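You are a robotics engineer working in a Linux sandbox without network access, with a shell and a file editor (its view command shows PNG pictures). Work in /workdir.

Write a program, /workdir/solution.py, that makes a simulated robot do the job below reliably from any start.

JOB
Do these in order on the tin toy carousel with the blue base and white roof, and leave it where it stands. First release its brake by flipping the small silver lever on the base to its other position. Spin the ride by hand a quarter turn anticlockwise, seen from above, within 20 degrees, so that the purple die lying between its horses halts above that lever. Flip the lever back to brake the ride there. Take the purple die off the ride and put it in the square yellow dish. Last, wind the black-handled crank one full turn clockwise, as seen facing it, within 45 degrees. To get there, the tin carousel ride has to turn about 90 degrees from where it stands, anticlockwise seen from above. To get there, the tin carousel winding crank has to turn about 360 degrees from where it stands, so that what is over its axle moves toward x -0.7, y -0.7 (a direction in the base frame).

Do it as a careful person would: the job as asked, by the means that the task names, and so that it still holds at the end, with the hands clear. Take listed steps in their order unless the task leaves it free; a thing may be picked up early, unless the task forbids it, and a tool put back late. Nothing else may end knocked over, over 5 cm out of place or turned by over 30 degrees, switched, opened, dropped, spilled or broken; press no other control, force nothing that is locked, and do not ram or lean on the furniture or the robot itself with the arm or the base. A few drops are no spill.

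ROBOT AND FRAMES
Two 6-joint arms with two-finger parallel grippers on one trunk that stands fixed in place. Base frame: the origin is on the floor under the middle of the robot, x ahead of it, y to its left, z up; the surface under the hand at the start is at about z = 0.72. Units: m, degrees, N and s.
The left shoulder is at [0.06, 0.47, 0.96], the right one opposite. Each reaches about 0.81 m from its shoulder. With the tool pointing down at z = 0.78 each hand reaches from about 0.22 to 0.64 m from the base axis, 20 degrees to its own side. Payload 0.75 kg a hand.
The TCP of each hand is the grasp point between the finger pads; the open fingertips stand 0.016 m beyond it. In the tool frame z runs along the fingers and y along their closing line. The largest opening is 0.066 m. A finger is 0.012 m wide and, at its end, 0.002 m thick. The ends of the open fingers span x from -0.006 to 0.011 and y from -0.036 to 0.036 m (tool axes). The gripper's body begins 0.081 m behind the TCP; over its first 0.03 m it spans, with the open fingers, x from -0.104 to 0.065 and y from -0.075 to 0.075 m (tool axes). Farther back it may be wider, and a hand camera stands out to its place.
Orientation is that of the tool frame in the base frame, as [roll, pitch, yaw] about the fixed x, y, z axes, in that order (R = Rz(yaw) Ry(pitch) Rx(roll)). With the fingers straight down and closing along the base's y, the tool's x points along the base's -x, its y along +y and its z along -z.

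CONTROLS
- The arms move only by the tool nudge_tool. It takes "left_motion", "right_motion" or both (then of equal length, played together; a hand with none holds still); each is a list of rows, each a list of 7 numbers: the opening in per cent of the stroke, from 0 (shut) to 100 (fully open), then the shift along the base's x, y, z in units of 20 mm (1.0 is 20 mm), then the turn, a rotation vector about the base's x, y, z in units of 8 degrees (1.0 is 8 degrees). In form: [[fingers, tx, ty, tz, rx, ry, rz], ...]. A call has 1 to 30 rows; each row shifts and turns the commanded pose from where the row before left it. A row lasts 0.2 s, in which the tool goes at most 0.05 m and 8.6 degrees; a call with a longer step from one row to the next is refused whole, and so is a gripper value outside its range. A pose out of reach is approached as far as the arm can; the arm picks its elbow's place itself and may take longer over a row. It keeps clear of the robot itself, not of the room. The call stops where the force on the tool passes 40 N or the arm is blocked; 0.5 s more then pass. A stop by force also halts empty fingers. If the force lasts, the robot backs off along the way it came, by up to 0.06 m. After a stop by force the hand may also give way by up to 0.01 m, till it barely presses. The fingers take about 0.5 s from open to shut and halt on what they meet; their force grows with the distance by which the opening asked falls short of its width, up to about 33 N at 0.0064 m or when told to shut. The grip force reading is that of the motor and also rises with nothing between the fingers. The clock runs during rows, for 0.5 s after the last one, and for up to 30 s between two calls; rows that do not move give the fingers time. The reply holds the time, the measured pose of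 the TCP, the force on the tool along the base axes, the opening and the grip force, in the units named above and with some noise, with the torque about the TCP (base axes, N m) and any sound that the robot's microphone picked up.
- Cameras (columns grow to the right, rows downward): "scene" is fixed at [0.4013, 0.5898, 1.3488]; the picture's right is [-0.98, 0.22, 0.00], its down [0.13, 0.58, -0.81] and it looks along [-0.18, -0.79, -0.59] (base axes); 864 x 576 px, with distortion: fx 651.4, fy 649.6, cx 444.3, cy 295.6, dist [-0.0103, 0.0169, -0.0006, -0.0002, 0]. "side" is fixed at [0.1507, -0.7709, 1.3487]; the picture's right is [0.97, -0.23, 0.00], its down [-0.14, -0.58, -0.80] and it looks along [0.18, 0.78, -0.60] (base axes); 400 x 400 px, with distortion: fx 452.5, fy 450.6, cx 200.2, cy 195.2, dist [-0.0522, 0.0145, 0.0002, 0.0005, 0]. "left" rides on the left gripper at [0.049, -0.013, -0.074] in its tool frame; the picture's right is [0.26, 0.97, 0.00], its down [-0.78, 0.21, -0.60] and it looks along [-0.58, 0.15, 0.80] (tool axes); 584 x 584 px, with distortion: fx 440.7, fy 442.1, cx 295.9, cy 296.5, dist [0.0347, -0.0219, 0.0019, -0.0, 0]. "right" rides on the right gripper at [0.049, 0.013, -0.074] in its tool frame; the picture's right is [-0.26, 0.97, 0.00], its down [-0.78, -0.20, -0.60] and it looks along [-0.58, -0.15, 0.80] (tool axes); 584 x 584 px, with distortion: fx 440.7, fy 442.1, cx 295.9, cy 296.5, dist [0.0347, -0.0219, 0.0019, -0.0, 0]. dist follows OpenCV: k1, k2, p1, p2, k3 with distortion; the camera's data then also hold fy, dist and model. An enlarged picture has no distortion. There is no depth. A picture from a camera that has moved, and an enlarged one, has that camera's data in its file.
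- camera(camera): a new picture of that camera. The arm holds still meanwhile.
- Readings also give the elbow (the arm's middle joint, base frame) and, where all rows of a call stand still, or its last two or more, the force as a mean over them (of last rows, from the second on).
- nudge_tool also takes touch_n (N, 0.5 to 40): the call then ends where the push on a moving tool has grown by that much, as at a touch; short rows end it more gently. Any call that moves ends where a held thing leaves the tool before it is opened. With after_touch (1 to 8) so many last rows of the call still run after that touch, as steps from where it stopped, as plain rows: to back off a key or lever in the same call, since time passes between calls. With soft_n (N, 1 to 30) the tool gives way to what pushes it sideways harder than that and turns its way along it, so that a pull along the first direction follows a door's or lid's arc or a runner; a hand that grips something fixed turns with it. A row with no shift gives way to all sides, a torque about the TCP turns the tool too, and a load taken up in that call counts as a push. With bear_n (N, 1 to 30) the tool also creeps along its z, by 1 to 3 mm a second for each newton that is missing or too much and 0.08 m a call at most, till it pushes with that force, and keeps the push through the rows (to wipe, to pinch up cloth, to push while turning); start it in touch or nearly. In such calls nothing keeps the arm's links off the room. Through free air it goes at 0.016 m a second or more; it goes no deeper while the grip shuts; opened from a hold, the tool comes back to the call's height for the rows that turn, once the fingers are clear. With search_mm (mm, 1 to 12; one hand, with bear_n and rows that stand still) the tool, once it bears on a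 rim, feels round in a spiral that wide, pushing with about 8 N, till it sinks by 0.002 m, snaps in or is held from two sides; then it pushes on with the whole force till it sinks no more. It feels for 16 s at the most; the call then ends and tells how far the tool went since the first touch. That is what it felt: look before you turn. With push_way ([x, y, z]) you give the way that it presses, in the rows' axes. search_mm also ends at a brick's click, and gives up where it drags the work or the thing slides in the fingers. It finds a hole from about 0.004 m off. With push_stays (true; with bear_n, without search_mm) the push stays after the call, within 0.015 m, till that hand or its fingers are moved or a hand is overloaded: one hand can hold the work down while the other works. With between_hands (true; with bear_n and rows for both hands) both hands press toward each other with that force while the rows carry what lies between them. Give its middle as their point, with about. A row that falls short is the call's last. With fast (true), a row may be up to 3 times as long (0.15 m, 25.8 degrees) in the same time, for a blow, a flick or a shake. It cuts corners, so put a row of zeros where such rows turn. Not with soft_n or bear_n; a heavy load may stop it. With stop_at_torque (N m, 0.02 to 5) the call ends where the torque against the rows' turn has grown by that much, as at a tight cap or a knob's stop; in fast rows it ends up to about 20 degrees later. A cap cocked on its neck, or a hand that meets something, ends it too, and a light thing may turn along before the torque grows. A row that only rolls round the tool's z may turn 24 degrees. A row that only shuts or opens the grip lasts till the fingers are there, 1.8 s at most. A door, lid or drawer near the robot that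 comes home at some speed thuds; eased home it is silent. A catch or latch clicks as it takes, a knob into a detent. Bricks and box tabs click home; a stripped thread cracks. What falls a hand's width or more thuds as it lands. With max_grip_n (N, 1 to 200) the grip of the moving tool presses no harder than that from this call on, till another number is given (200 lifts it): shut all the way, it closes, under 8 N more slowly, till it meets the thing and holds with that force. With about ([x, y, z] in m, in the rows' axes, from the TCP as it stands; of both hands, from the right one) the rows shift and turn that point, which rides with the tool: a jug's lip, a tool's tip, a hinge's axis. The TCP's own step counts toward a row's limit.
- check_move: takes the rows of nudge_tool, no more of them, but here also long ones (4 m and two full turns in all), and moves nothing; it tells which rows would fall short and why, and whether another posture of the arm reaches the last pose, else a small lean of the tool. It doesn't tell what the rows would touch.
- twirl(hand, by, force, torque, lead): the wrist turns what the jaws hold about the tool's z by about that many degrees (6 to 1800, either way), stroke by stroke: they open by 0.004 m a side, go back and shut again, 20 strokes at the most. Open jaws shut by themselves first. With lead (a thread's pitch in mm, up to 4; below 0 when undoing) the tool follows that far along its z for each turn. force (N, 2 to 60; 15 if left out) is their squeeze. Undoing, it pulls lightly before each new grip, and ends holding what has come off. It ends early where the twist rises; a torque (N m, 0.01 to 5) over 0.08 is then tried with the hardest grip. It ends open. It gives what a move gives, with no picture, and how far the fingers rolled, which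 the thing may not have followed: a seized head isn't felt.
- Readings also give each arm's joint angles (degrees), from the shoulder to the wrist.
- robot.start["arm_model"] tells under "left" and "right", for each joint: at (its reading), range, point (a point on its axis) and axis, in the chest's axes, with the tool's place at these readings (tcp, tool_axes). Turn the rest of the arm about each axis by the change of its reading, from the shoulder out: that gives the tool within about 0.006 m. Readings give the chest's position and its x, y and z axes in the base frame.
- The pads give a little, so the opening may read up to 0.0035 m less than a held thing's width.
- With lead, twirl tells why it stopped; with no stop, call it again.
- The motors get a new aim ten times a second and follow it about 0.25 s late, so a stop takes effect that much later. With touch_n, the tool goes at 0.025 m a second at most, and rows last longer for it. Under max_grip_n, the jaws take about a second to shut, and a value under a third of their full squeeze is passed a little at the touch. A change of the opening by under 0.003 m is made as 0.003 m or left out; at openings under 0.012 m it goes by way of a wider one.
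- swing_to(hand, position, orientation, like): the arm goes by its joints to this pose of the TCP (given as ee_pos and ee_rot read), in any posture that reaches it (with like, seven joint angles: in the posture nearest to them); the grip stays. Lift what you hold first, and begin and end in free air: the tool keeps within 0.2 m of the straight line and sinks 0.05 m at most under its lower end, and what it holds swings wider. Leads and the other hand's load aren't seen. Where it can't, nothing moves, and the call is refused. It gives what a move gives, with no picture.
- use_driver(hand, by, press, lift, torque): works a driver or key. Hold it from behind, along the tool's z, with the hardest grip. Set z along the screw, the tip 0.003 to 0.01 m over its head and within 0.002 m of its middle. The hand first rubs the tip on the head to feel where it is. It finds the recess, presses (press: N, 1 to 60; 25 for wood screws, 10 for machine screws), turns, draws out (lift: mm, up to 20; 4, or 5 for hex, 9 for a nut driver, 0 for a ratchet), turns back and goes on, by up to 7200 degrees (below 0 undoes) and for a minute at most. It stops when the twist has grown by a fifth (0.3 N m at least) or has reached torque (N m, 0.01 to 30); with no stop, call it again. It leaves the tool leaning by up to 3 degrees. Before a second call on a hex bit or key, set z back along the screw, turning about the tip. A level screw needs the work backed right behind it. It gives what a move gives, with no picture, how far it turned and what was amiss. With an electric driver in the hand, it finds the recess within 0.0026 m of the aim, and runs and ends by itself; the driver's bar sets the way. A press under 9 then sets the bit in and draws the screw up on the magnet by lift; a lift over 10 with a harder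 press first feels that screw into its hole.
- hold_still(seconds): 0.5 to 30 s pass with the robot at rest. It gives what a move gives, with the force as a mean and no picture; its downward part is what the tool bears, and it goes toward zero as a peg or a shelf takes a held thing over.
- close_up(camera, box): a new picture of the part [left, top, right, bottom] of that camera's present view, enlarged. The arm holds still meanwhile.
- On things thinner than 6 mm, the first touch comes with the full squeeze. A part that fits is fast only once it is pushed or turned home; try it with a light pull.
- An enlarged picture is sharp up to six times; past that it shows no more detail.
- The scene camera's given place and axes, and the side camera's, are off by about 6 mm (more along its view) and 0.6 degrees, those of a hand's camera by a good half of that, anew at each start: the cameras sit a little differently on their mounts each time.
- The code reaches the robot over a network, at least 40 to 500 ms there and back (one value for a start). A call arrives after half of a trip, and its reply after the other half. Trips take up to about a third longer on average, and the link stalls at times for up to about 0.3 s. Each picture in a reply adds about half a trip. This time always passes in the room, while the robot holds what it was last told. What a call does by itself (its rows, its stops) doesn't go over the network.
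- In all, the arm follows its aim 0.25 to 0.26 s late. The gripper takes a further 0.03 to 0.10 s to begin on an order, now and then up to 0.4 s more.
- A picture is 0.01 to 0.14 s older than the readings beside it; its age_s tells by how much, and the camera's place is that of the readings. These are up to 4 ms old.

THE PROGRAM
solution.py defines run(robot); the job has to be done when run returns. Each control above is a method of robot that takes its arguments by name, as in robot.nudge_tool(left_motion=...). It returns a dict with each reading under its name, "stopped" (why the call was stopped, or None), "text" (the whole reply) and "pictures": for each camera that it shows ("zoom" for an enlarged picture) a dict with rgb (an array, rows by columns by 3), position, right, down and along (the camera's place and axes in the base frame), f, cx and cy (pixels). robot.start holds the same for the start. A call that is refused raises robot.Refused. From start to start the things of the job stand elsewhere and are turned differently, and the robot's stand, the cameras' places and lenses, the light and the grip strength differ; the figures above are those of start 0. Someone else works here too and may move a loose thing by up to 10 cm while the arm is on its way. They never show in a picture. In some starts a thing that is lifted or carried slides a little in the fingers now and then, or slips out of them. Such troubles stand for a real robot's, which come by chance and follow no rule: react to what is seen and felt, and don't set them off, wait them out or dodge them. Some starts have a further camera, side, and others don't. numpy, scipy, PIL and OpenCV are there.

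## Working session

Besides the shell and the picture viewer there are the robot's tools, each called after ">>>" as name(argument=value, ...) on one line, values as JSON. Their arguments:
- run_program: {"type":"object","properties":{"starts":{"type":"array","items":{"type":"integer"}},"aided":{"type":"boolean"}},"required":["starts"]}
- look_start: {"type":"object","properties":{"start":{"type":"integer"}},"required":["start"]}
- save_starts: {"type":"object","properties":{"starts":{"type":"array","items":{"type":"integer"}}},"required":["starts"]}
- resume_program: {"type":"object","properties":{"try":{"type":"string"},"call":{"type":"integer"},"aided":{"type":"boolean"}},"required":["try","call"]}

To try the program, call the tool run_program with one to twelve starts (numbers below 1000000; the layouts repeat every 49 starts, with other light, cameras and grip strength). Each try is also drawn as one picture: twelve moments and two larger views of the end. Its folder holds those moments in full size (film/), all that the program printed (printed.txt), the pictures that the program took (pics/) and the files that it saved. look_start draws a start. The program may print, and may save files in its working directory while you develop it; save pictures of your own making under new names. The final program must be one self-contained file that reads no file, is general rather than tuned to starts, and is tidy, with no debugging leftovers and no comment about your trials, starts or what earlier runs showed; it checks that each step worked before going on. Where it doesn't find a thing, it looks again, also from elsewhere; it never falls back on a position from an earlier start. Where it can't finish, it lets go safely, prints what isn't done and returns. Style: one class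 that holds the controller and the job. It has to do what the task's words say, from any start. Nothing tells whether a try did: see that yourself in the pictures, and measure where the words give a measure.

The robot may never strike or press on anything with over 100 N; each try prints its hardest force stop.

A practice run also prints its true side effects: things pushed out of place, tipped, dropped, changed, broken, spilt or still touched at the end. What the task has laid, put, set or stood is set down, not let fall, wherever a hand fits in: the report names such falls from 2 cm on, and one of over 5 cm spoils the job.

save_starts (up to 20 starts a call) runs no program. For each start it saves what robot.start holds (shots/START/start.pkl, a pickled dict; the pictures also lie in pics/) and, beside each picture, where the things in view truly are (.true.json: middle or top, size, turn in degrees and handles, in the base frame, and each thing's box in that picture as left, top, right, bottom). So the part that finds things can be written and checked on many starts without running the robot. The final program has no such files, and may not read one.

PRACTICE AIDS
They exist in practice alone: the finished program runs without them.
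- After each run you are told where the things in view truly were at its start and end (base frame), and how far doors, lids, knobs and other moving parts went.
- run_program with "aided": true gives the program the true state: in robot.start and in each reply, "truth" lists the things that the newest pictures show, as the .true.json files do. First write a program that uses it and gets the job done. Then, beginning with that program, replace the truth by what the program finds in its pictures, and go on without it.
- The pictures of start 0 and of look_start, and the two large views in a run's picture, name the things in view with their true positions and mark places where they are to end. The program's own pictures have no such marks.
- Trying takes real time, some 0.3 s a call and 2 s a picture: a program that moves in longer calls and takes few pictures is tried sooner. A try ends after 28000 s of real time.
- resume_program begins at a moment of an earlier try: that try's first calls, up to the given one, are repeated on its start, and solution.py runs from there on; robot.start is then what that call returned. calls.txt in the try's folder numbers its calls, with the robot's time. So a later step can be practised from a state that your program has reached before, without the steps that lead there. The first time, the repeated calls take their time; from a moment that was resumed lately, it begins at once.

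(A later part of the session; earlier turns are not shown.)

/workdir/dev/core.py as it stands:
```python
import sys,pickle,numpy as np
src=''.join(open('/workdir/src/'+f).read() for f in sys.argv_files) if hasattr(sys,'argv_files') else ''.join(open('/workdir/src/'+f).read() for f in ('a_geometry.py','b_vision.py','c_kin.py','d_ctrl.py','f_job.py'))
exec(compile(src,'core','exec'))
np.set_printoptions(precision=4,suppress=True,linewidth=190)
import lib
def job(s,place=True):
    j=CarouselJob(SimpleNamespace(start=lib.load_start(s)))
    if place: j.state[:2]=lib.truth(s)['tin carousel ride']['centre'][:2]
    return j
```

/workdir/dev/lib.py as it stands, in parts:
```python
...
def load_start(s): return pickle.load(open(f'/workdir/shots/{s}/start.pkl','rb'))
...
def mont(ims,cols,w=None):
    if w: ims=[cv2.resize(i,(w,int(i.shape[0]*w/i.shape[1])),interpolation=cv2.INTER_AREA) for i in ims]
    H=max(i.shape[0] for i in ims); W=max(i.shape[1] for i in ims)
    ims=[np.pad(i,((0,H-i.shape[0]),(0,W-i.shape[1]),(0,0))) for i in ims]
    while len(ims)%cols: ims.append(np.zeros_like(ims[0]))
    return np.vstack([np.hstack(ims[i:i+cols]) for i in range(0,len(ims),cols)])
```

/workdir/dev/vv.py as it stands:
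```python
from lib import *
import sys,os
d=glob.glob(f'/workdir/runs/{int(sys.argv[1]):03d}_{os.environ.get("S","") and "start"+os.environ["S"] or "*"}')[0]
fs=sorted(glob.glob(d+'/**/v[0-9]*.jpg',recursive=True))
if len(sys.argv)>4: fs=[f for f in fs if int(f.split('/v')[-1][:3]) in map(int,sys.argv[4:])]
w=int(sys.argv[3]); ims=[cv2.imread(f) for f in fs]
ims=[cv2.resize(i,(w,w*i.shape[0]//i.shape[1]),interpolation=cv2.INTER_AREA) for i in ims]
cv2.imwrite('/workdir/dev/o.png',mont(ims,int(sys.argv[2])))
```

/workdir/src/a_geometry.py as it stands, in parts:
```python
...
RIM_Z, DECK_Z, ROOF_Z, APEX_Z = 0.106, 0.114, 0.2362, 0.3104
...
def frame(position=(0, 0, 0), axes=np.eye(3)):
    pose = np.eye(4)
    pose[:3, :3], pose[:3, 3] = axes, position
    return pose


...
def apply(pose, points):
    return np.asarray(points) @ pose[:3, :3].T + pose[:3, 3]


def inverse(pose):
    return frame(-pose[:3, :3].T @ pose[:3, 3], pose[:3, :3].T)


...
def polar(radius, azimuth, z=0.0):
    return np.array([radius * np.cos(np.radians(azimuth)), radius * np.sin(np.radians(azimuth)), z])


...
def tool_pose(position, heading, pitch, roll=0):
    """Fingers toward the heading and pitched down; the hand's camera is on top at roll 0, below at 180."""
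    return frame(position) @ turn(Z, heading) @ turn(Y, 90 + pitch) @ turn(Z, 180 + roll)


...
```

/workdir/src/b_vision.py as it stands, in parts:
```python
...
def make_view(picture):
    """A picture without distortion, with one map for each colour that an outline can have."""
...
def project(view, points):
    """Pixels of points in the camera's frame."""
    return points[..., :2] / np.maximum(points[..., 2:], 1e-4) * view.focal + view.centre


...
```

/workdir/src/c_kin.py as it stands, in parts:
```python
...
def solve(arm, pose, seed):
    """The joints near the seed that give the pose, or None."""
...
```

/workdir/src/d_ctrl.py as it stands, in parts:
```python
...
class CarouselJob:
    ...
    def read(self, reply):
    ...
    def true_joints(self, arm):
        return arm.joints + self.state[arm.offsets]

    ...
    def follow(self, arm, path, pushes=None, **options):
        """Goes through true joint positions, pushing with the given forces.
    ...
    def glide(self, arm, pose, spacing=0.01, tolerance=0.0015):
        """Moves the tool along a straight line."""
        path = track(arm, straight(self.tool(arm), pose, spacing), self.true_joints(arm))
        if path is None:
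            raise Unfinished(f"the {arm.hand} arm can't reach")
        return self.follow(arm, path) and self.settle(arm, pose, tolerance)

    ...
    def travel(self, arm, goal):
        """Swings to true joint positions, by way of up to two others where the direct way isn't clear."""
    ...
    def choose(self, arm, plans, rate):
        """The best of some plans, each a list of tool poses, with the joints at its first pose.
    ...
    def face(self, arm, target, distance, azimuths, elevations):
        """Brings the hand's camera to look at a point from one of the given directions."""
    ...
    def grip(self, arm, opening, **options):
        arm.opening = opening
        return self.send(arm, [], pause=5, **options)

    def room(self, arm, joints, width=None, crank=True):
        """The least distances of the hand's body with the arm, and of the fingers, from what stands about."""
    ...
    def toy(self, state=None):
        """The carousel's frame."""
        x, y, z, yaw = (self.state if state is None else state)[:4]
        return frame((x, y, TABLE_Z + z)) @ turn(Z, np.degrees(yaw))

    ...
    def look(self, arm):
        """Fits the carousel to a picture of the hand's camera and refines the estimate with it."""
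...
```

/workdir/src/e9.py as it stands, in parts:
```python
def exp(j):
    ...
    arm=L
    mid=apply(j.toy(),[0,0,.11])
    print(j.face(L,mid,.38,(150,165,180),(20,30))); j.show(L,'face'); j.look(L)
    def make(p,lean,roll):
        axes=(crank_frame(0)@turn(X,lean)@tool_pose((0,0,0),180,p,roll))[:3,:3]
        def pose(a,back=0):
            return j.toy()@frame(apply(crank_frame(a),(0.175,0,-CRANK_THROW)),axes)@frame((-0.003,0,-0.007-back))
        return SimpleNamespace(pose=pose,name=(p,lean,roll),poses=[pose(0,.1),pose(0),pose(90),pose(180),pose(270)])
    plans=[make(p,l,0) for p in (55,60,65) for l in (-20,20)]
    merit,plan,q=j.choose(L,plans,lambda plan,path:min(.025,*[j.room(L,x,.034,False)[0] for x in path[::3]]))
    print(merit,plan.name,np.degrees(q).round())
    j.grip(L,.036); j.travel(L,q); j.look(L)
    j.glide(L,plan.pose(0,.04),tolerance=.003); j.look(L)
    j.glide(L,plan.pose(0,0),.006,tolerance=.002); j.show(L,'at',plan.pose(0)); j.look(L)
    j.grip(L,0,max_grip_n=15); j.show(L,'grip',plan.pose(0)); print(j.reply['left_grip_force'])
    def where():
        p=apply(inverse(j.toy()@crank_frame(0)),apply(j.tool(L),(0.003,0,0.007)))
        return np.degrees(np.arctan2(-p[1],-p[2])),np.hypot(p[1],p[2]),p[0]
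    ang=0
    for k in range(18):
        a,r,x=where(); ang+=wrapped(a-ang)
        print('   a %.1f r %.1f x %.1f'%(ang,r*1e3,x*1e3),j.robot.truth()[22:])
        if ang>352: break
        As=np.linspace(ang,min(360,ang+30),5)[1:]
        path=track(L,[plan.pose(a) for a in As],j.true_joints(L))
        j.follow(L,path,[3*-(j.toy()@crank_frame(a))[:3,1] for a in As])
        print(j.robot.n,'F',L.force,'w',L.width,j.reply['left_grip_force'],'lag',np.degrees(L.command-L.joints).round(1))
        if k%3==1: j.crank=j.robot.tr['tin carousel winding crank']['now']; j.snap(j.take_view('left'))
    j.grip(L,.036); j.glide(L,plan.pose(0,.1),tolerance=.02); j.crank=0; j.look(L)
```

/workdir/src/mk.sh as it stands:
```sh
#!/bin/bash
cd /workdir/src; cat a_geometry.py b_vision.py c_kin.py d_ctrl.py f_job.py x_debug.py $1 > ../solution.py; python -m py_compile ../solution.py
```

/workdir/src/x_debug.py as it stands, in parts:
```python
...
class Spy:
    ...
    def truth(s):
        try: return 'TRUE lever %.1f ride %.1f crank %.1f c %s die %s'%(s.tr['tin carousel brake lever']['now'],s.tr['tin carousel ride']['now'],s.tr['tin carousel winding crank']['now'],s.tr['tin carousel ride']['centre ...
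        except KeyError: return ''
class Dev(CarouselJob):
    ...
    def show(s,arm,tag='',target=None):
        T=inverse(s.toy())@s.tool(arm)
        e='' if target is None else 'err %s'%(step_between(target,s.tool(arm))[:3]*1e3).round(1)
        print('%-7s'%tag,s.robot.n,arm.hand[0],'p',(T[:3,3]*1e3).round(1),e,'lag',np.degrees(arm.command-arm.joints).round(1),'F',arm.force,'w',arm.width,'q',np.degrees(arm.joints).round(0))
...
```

```bash
cd /workdir/src; python3 - <<'E'
s=open('e9.py').read()
s=s.replace('''    def make(p,lean,roll):''','''    print(j.face(R,mid,.36,(200,215),(15,25))); j.look(R)
    def mk(az,aside,p,roll):
        def pose(lift=0,out=0): return j.toy()@tool_pose(polar(.122+out,az,RIM_Z+lift),az+180+aside,p,roll)@frame((-.003,0,-.016))
        return SimpleNamespace(pose=pose,name=(az,aside,p,roll),poses=[pose(.03,.05),pose(.01),pose(0)])
    plans=[mk(az,a,p,r) for az in (205,220) for a in (0,20) for p in (35,45,55) for r in (0,90,-90,180)]
    merit,hp,q=j.choose(R,plans,lambda plan,path:min(.02,*[j.room(R,x,0)[0] for x in path])-0.0001*plan.name[0]+.0002*plan.name[2]-.002*abs(np.sin(np.radians(plan.name[3]+90))))
    print(merit,hp.name,np.degrees(q).round())
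    j.grip(R,0); j.travel(R,q); j.look(R); j.glide(R,hp.pose(.008),tolerance=.002); j.look(R); j.glide(R,hp.pose(.002),tolerance=.002); j.show(R,'over',hp.pose())
    q=solve(R,hp.pose(),j.true_joints(R))
    j.follow(R,[q,q,q],[-7*Z,-14*Z,-20*Z]); j.show(R,'press',hp.pose()); print(j.robot.truth()); j.look(R)
    def make(p,lean,roll):''')
s=s.replace("for l in (-20,20)","for l in (-20,)")
s=s.replace("[3*-(j","[6*-(j").replace("range(18)","range(14)")
s=s.replace("        if k%3==1","        if L.width<.01: break\n        if k%3==1")
s+="    j.show(R,'end',hp.pose()); j.glide(R,hp.pose(.03,.05),tolerance=.02); j.look(R)\n"
open('e11.py','w').write(s)
E
./mk.sh e11.py
```

```text
(no output)
```

>>> run_program(starts=[0], aided=true)

```text
start 0: the program ran to its end; ended at 74 s after 53 calls; force stops 0; side effects: none; picture: runs/015_start0/film.png
truly, at the start (base frame, m): tin carousel brake lever middle [0.38, 0.001, 0.763], turned to -0.0 degrees (shut 0.0, open 50.0); tin carousel ride middle [0.52, 0.0, 0.95], turned to 0.0 degrees (shut 0.0, open 360.0); game die middle [0.524, 0.049, 0.843], turned -129.0 degrees; finished badge dish middle [0.428, -0.324, 0.732], turned -7.0 degrees; tin carousel winding crank middle [0.404, 0.116, 0.744], turned to -0.0 degrees (shut 0.0, open 360.0); tin carousel middle [0.52, 0.0, 0.773], turned -135.0 degrees
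truly, at the end (base frame, m): tin carousel brake lever middle [0.378, 0.0, 0.763], turned to -0.0 degrees (shut 0.0, open 50.0); tin carousel ride middle [0.518, 0.002, 0.95], turned to 0.0 degrees (shut 0.0, open 360.0); game die middle [0.52, 0.051, 0.843], turned -127.0 degrees; finished badge dish middle [0.428, -0.324, 0.732], turned -7.0 degrees; tin carousel winding crank middle [0.404, 0.121, 0.805], turned to 164.9 degrees (shut 0.0, open 360.0); tin carousel middle [0.518, 0.002, 0.773], turned -133.0 degrees; toy car middle [0.78, -0.055, 0.835], turned 4.0 degrees; toy van middle [0.78, 0.195, 0.839], turned -7.0 degrees; toy van middle [0.78, -0.18, 0.839], turned 8.0 degrees; toy truck middle [0.78, 0.07, 0.837], turned 8.0 degrees
truly, parts that move: tin carousel brake lever turns from 0 (shut) to 50 (open) degrees: -0 at the start, -0 to -0 on the way, -0 at the end; tin carousel ride turns from 0 (shut) to 360 (open) degrees: 0 at the start, 0 to 0 on the way, 0 at the end; tin carousel winding crank turns from 0 (shut) to 360 (open) degrees: -0 at the start, -0 to 164.9 on the way, 164.9 at the end
 a 17.6 r 38.7 x 174.4 .0 crank 15.8 c [0.52, 0.0] die [0.524, 0.049, 0.843]
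31 F [ 13.6 -20.9 -24.1] w 0.019 13.8 lag [-0.5 -3.9  0.3 -0.4  0.5  0.5]
   a 41.0 r 43.1 x 175.3 .0 crank 43.3 c [0.52, 0.0] die [0.524, 0.049, 0.843]
33 F [ 11.4 -17.7 -23. ] w 0.019 12.9 lag [-0.1 -4.2  0.2 -0.9  0.1  1.1]
   a 60.9 r 42.0 x 176.7 0.0 crank 68.0 c [0.52, 0.0] die [0.524, 0.049, 0.843]
34 F [ 11.  -10.9 -24.8] w 0.0192 14.1 lag [ 0.3 -4.4 -0.2  0.1  0.1 -0. ]
   a 76.0 r 39.8 x 177.4 0.0 crank 84.8 c [0.52, 0.0] die [0.523, 0.049, 0.843]
35 F [ 13.   -9.1 -24.2] w 0.019 14.1 lag [ 0.7 -4.3 -0.2 -0.2 -0.1 -0.1]
   a 88.8 r 38.0 x 178.1 0.0 crank 99.2 c [0.519, 0.0] die [0.523, 0.049, 0.843]
37 F [  7.5   0.  -19.9] w 0.0192 13.8 lag [ 0.9 -4.2 -1.  -0.2 -0.4 -0.1]
   a 100.7 r 34.9 x 179.4 .0 crank 111.4 c [0.519, 0.001] die [0.522, 0.05, 0.843]
38 F [  6.9   4.5 -21.7] w 0.0198 15.7 lag [ 1.3 -4.1 -1.  -0.2 -0.5  0.4]
   a 111.4 r 34.1 x 179.6 .0 crank 119.2 c [0.519, 0.001] die [0.522, 0.05, 0.843]
39 F [ 11.   -1.3 -22.8] w 0.0203 16.4 lag [ 1.6 -4.3 -1.1  0.7 -0.5 -0.5]
   a 116.2 r 33.1 x 180.6 .0 crank 122.7 c [0.518, 0.002] die [0.521, 0.051, 0.843]
41 F [ 11.3   3.  -23.6] w 0.0205 16.9 lag [ 1.9 -4.2 -1.1  0.3 -0.3  0.3]
   a 118.9 r 32.5 x 180.8 .0 crank 124.3 c [0.518, 0.002] die [0.521, 0.051, 0.843]
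42 F [  5.9   8.4 -13.8] w 0.021 15.6 lag [ 1.7 -3.7 -1.1  0.2 -0.5 -0.7]
   a 127.8 r 32.2 x 180.1 .0 crank 130.5 c [0.518, 0.002] die [0.521, 0.051, 0.843]
43 F [  7.9   8.7 -13.7] w 0.021 16.2 lag [ 1.9 -3.4 -1.   0.1 -0.8 -0.2]
   a 136.4 r 32.7 x 180.0 .0 crank 137.3 c [0.518, 0.002] die [0.521, 0.051, 0.843]
45 F [ 3.9 10.8 -8. ] w 0.0213 16.3 lag [ 2.  -2.7 -1.  -0.8 -0.8  0.4]
   a 151.5 r 33.5 x 179.4 .0 crank 147.5 c [0.518, 0.002] die [0.521, 0.051, 0.843]
46 F [ 3.6 19.2  5.1] w 0.021 15.4 lag [ 2.5 -0.3 -1.3  0.7 -0.4 -0.6]
   a 161.1 r 34.8 x 179.1 .0 crank 155.1 c [0.518, 0.002] die [0.521, 0.051, 0.843]
47 F [-0.4 26.7  8.1] w 0.021 15.5 lag [ 2.8  0.1 -1.2  0.6 -0.7  0. ]
look 51 l  match 0.00 hits 0 jump [ 0.3  0.4 -0.2] [ 0.1 -0.1  0. ] ride -0.4 TRUE lever -0.0 ride 0.0 crank 164.9 c [0.518, 0.002] die [0.52, 0.051, 0.843]
end     51 r p [-124.6  -54.8  116. ] err [-0.9 -0.4  0.8] lag [-0.1  3.7  1.9  1.9 -1.5 -0.2] F [ 2.   4.5 33.2] w 0.0 q [  63.   32.  110. -113.   32.   44.]
look 53 r  match 0.72 hits 86 jump [ 1.5 -0.4  0. ] [ 0.2 -0.1 -0.2] ride 0.2 TRUE lever -0.0 ride 0.0 crank 164.9 c [0.518, 0.002] die [0.52, 0.051, 0.843]
```

```bash
cd /workdir; head -c 3300 runs/015_start0/printed.txt; python3 dev/vv.py 15 5 360
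```

```text
True
face    3 l p [-210.3  127.3  269.7]  lag [ 0.1  0.   0.1 -0.1 -0.7 -0.2] F [ 1.7 -1.5  8.1] w 0.066 q [ 59.  -5. 118. -21.  34.  40.]
look 4 l  match 0.87 hits 353 jump [ 0.2 -0.3 -0.5] [ 3. -2. -5.] ride -0.0 TRUE lever -0.0 ride 0.0 crank -0.0 c [0.52, 0.0] die [0.524, 0.049, 0.843]
True
look 7 r  match 0.89 hits 317 jump [  1.1 -13.6  -7.8] [ 0.1  3.5 -2.1] ride -0.2 TRUE lever -0.0 ride 0.0 crank -0.0 c [0.52, 0.0] die [0.524, 0.049, 0.843]
0.005496140315258988 (205, 0, 35, 90) [  67.   23.  119. -103.   34.   42.]
look 10 r  match 0.76 hits 90 jump [ 2.5  1.7 -0.1] [ 0.3 -0.4 -0. ] ride -0.5 TRUE lever -0.0 ride 0.0 crank -0.0 c [0.52, 0.0] die [0.524, 0.049, 0.843]
look 14 r  match 0.61 hits 76 jump [ 0.8  0.1 -0.7] [ 0.1  0.1 -0.1] ride -0.6 TRUE lever -0.0 ride 0.0 crank -0.0 c [0.52, 0.0] die [0.524, 0.049, 0.843]
over    16 r p [-123.2  -53.1  117.2] err [0.5 1.3 2.1] lag [ 0.2 -0.4 -0.6  0.2  0.4 -0.1] F [-4.3 -9.8  6.5] w 0.0 q [  63.   32.  110. -111.   30.   43.]
press   17 r p [-123.9  -54.7  116. ] err [-0.2 -0.3  0.9] lag [ 0.1  3.7  2.1  2.  -1.  -0.4] F [ 8.1 10.5 28.9] w 0.0 q [  63.   32.  110. -113.   31.   44.]
TRUE lever -0.0 ride 0.0 crank 0.0 c [0.52, 0.0] die [0.524, 0.049, 0.843]
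look 18 r  match 0.63 hits 86 jump [ 0.1  0.7 -0.1] [ 0.1 -0.  -0. ] ride -0.4 TRUE lever -0.0 ride 0.0 crank 0.0 c [0.52, 0.0] die [0.524, 0.049, 0.843]
0.022056919275123255 (65, -20, 0) [  61.   20.  118.  -51.   32. -126.]
look 24 l  match 0.63 hits 31 jump [ 0.   4.3 -2. ] [0.5 0.5 0. ] ride -0.4 TRUE lever -0.0 ride -0.0 crank -0.0 c [0.52, 0.0] die [0.524, 0.049, 0.843]
look 26 l  match 0.63 hits 42 jump [ 0.8  0.5 -1.4] [ 0.1 -0.1 -0.1] ride -0.4 TRUE lever -0.0 ride -0.0 crank -0.0 c [0.52, 0.0] die [0.524, 0.049, 0.843]
at      27 l p [-129.   126.7   23. ] err [-0.   0.2 -0.8] lag [-0.  -0.2 -0.5 -1.1 -0.2  1. ] F [-7.4  8.7  8.8] w 0.036 q [  55.   38.  108.  -65.   24. -110.]
look 28 l  match 0.63 hits 72 jump [1.2 0.6 1.1] [-0.1 -0.2  0.1] ride -0.4 TRUE lever -0.0 ride -0.0 crank -0.0 c [0.52, 0.0] die [0.524, 0.049, 0.843]
grip    29 l p [-127.5  125.8   23.4] err [ 1.4 -0.8 -0.3] lag [-0.1 -0.5 -0.3 -0.4 -0.2 -0.2] F [-6.6  5.6  9. ] w 0.0213 q [  56.   38.  108.  -66.   24. -108.]
12.9
   a 0.8 r 36.3 x 173.4 .0 crank 0.1 c [0.52, 0.0] die [0.524, 0.049, 0.843]
30 F [  8.2 -25.4 -16.9] w 0.0213 12.8 lag [-1.6 -3.3  0.3  0.7  0.8 -0.6]
   a 17.6 r 38.7 x 174.4 .0 crank 15.8 c [0.52, 0.0] die [0.524, 0.049, 0.843]
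31 F [ 13.6 -20.9 -24.1] w 0.019 13.8 lag [-0.5 -3.9  0.3 -0.4  0.5  0.5]
   a 41.0 r 43.1 x 175.3 .0 crank 43.3 c [0.52, 0.0] die [0.524, 0.049, 0.843]
33 F [ 11.4 -17.7 -23. ] w 0.019 12.9 lag [-0.1 -4.2  0.2 -0.9  0.1  1.1]
   a 60.9 r 42.0 x 176.7 0.0 crank 68.0 c [0.52, 0.0] die [0.524, 0.049, 0.843]
34 F [ 11.  -10.9 -24.8] w 0.0192 14.1 lag [ 0.3 -4.4 -0.2  0.1  0.1 -0. ]
   a 76.0 r 39.8 x 177.4 0.0 crank 84.8 c [0.52, 0.0] die [0.523, 0.049, 0.843]
35 F [ 13.   -9.1 -24.2] w 0.019 14.1 lag [ 0.7 -4.3 -0.2 -0.2 -0.1 -0.1]
   a 88.8 r 38.0 x 178.1 0.0 crank 99.2 c [0.519, 0.0] die [0.523, 0.049, 0.843]
37 F [  7.5   0.  -19.9] w 0.0192 13.8 lag [ 0.9 -4.2 -1.  -0.2 -0.4 -0.1]
   a 100.7 r 34.9 x 179.4 .0 crank 111.4 c [0.519, 0.001] die [0.522, 0.05, 0.843]
38 F [  6.9   4.5 -21.7] w 0.0198 15.7 lag 
```

View /workdir/dev/o.png

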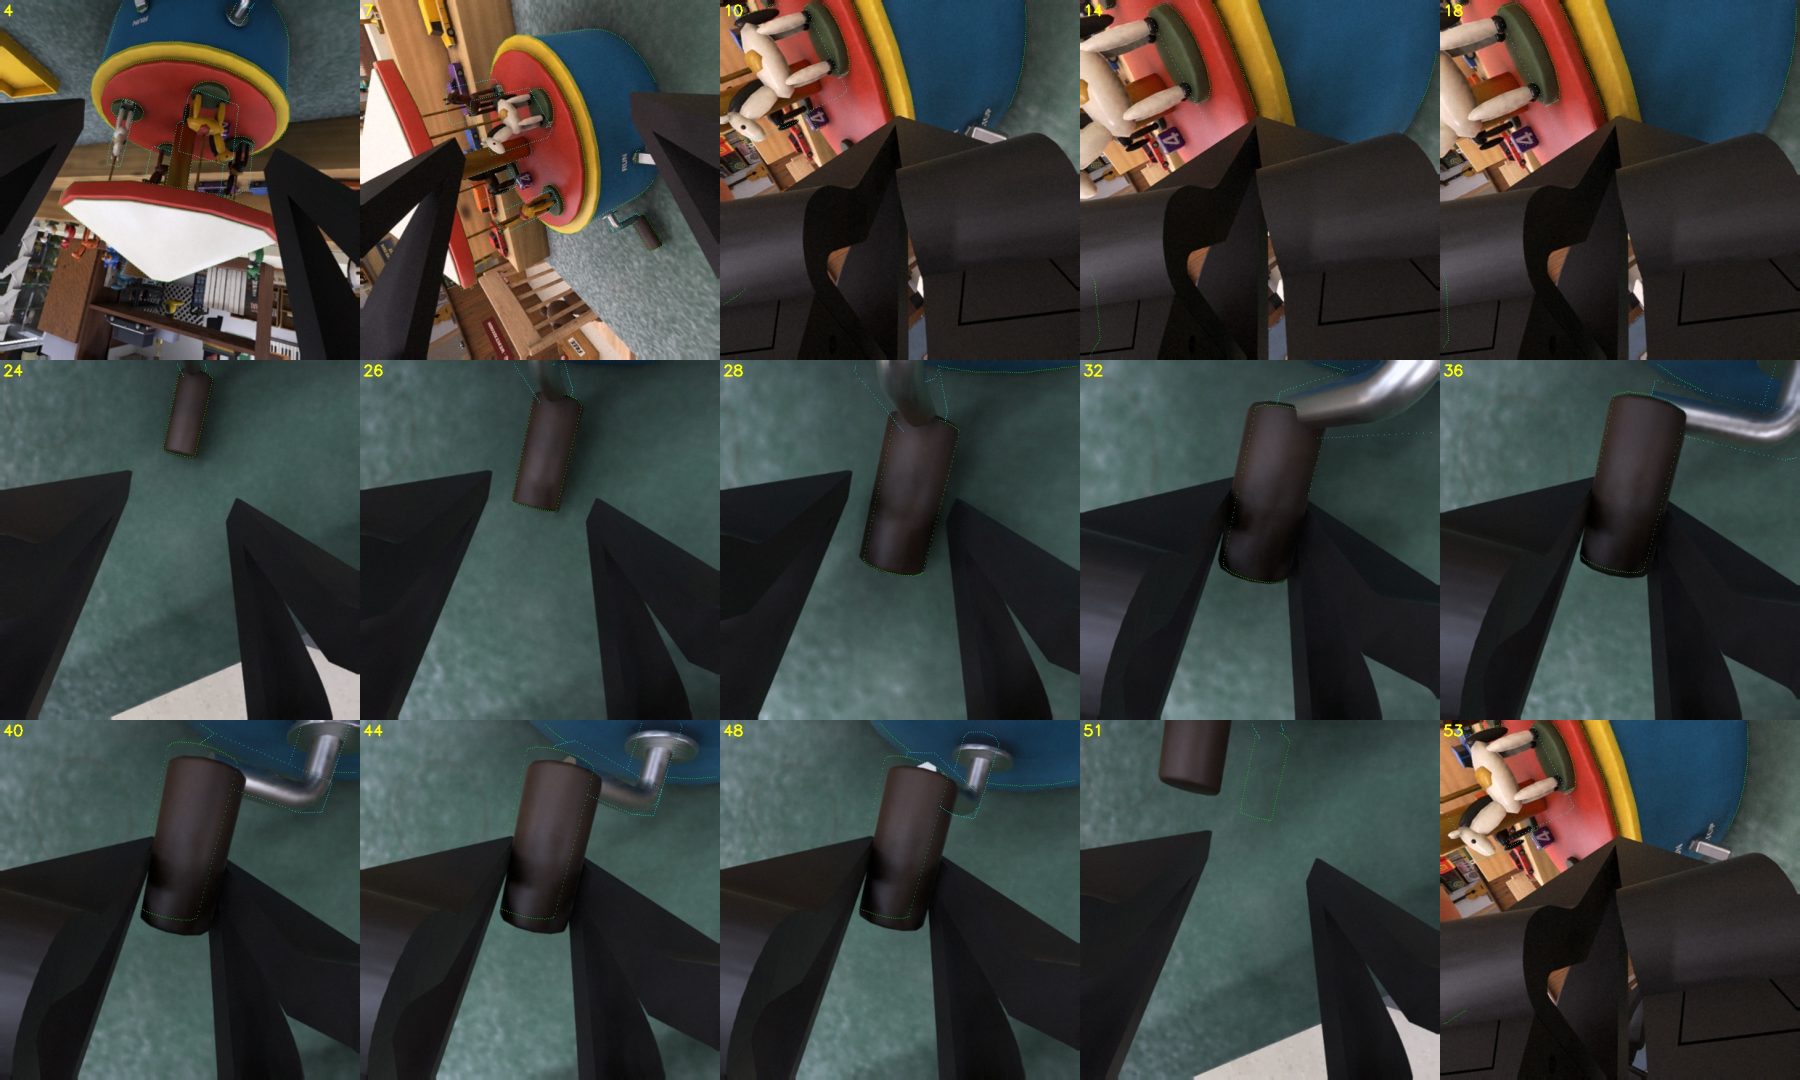

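```bash
cd /workdir/dev; cat > t19.py <<'E'
from core import *
ims=[]
for s in range(0,39,2):
    st=lib.load_start(s); tr=lib.truth(s); c=np.array(tr['tin carousel ride']['centre']); 
    v=make_view(st['pictures']['scene']); P=apply(inverse(v.pose),[c[0]-.04,c[1]+.06,.80]); u=project(v,P).astype(int); k=int(.14*v.focal[0]/P[2])
    def crop(im): return cv2.resize(cv2.getRectSubPix(im,(2*k,2*k),(float(u[0]),float(u[1]))),(180,180),interpolation=cv2.INTER_AREA)
    a=crop(v.rgb[:,:,::-1].copy()); m=np.dstack([v.maps['purple'],v.maps['yellow'],v.maps['brown']*np.clip(1-v.maps['red']-v.maps['yellow'],0,1)])
    ims.append(np.hstack([a,crop((m*255).astype(np.uint8))]))
cv2.imwrite('o.png',lib.mont(ims,5))
E
python3 t19.py
```

```text
(no output)
```

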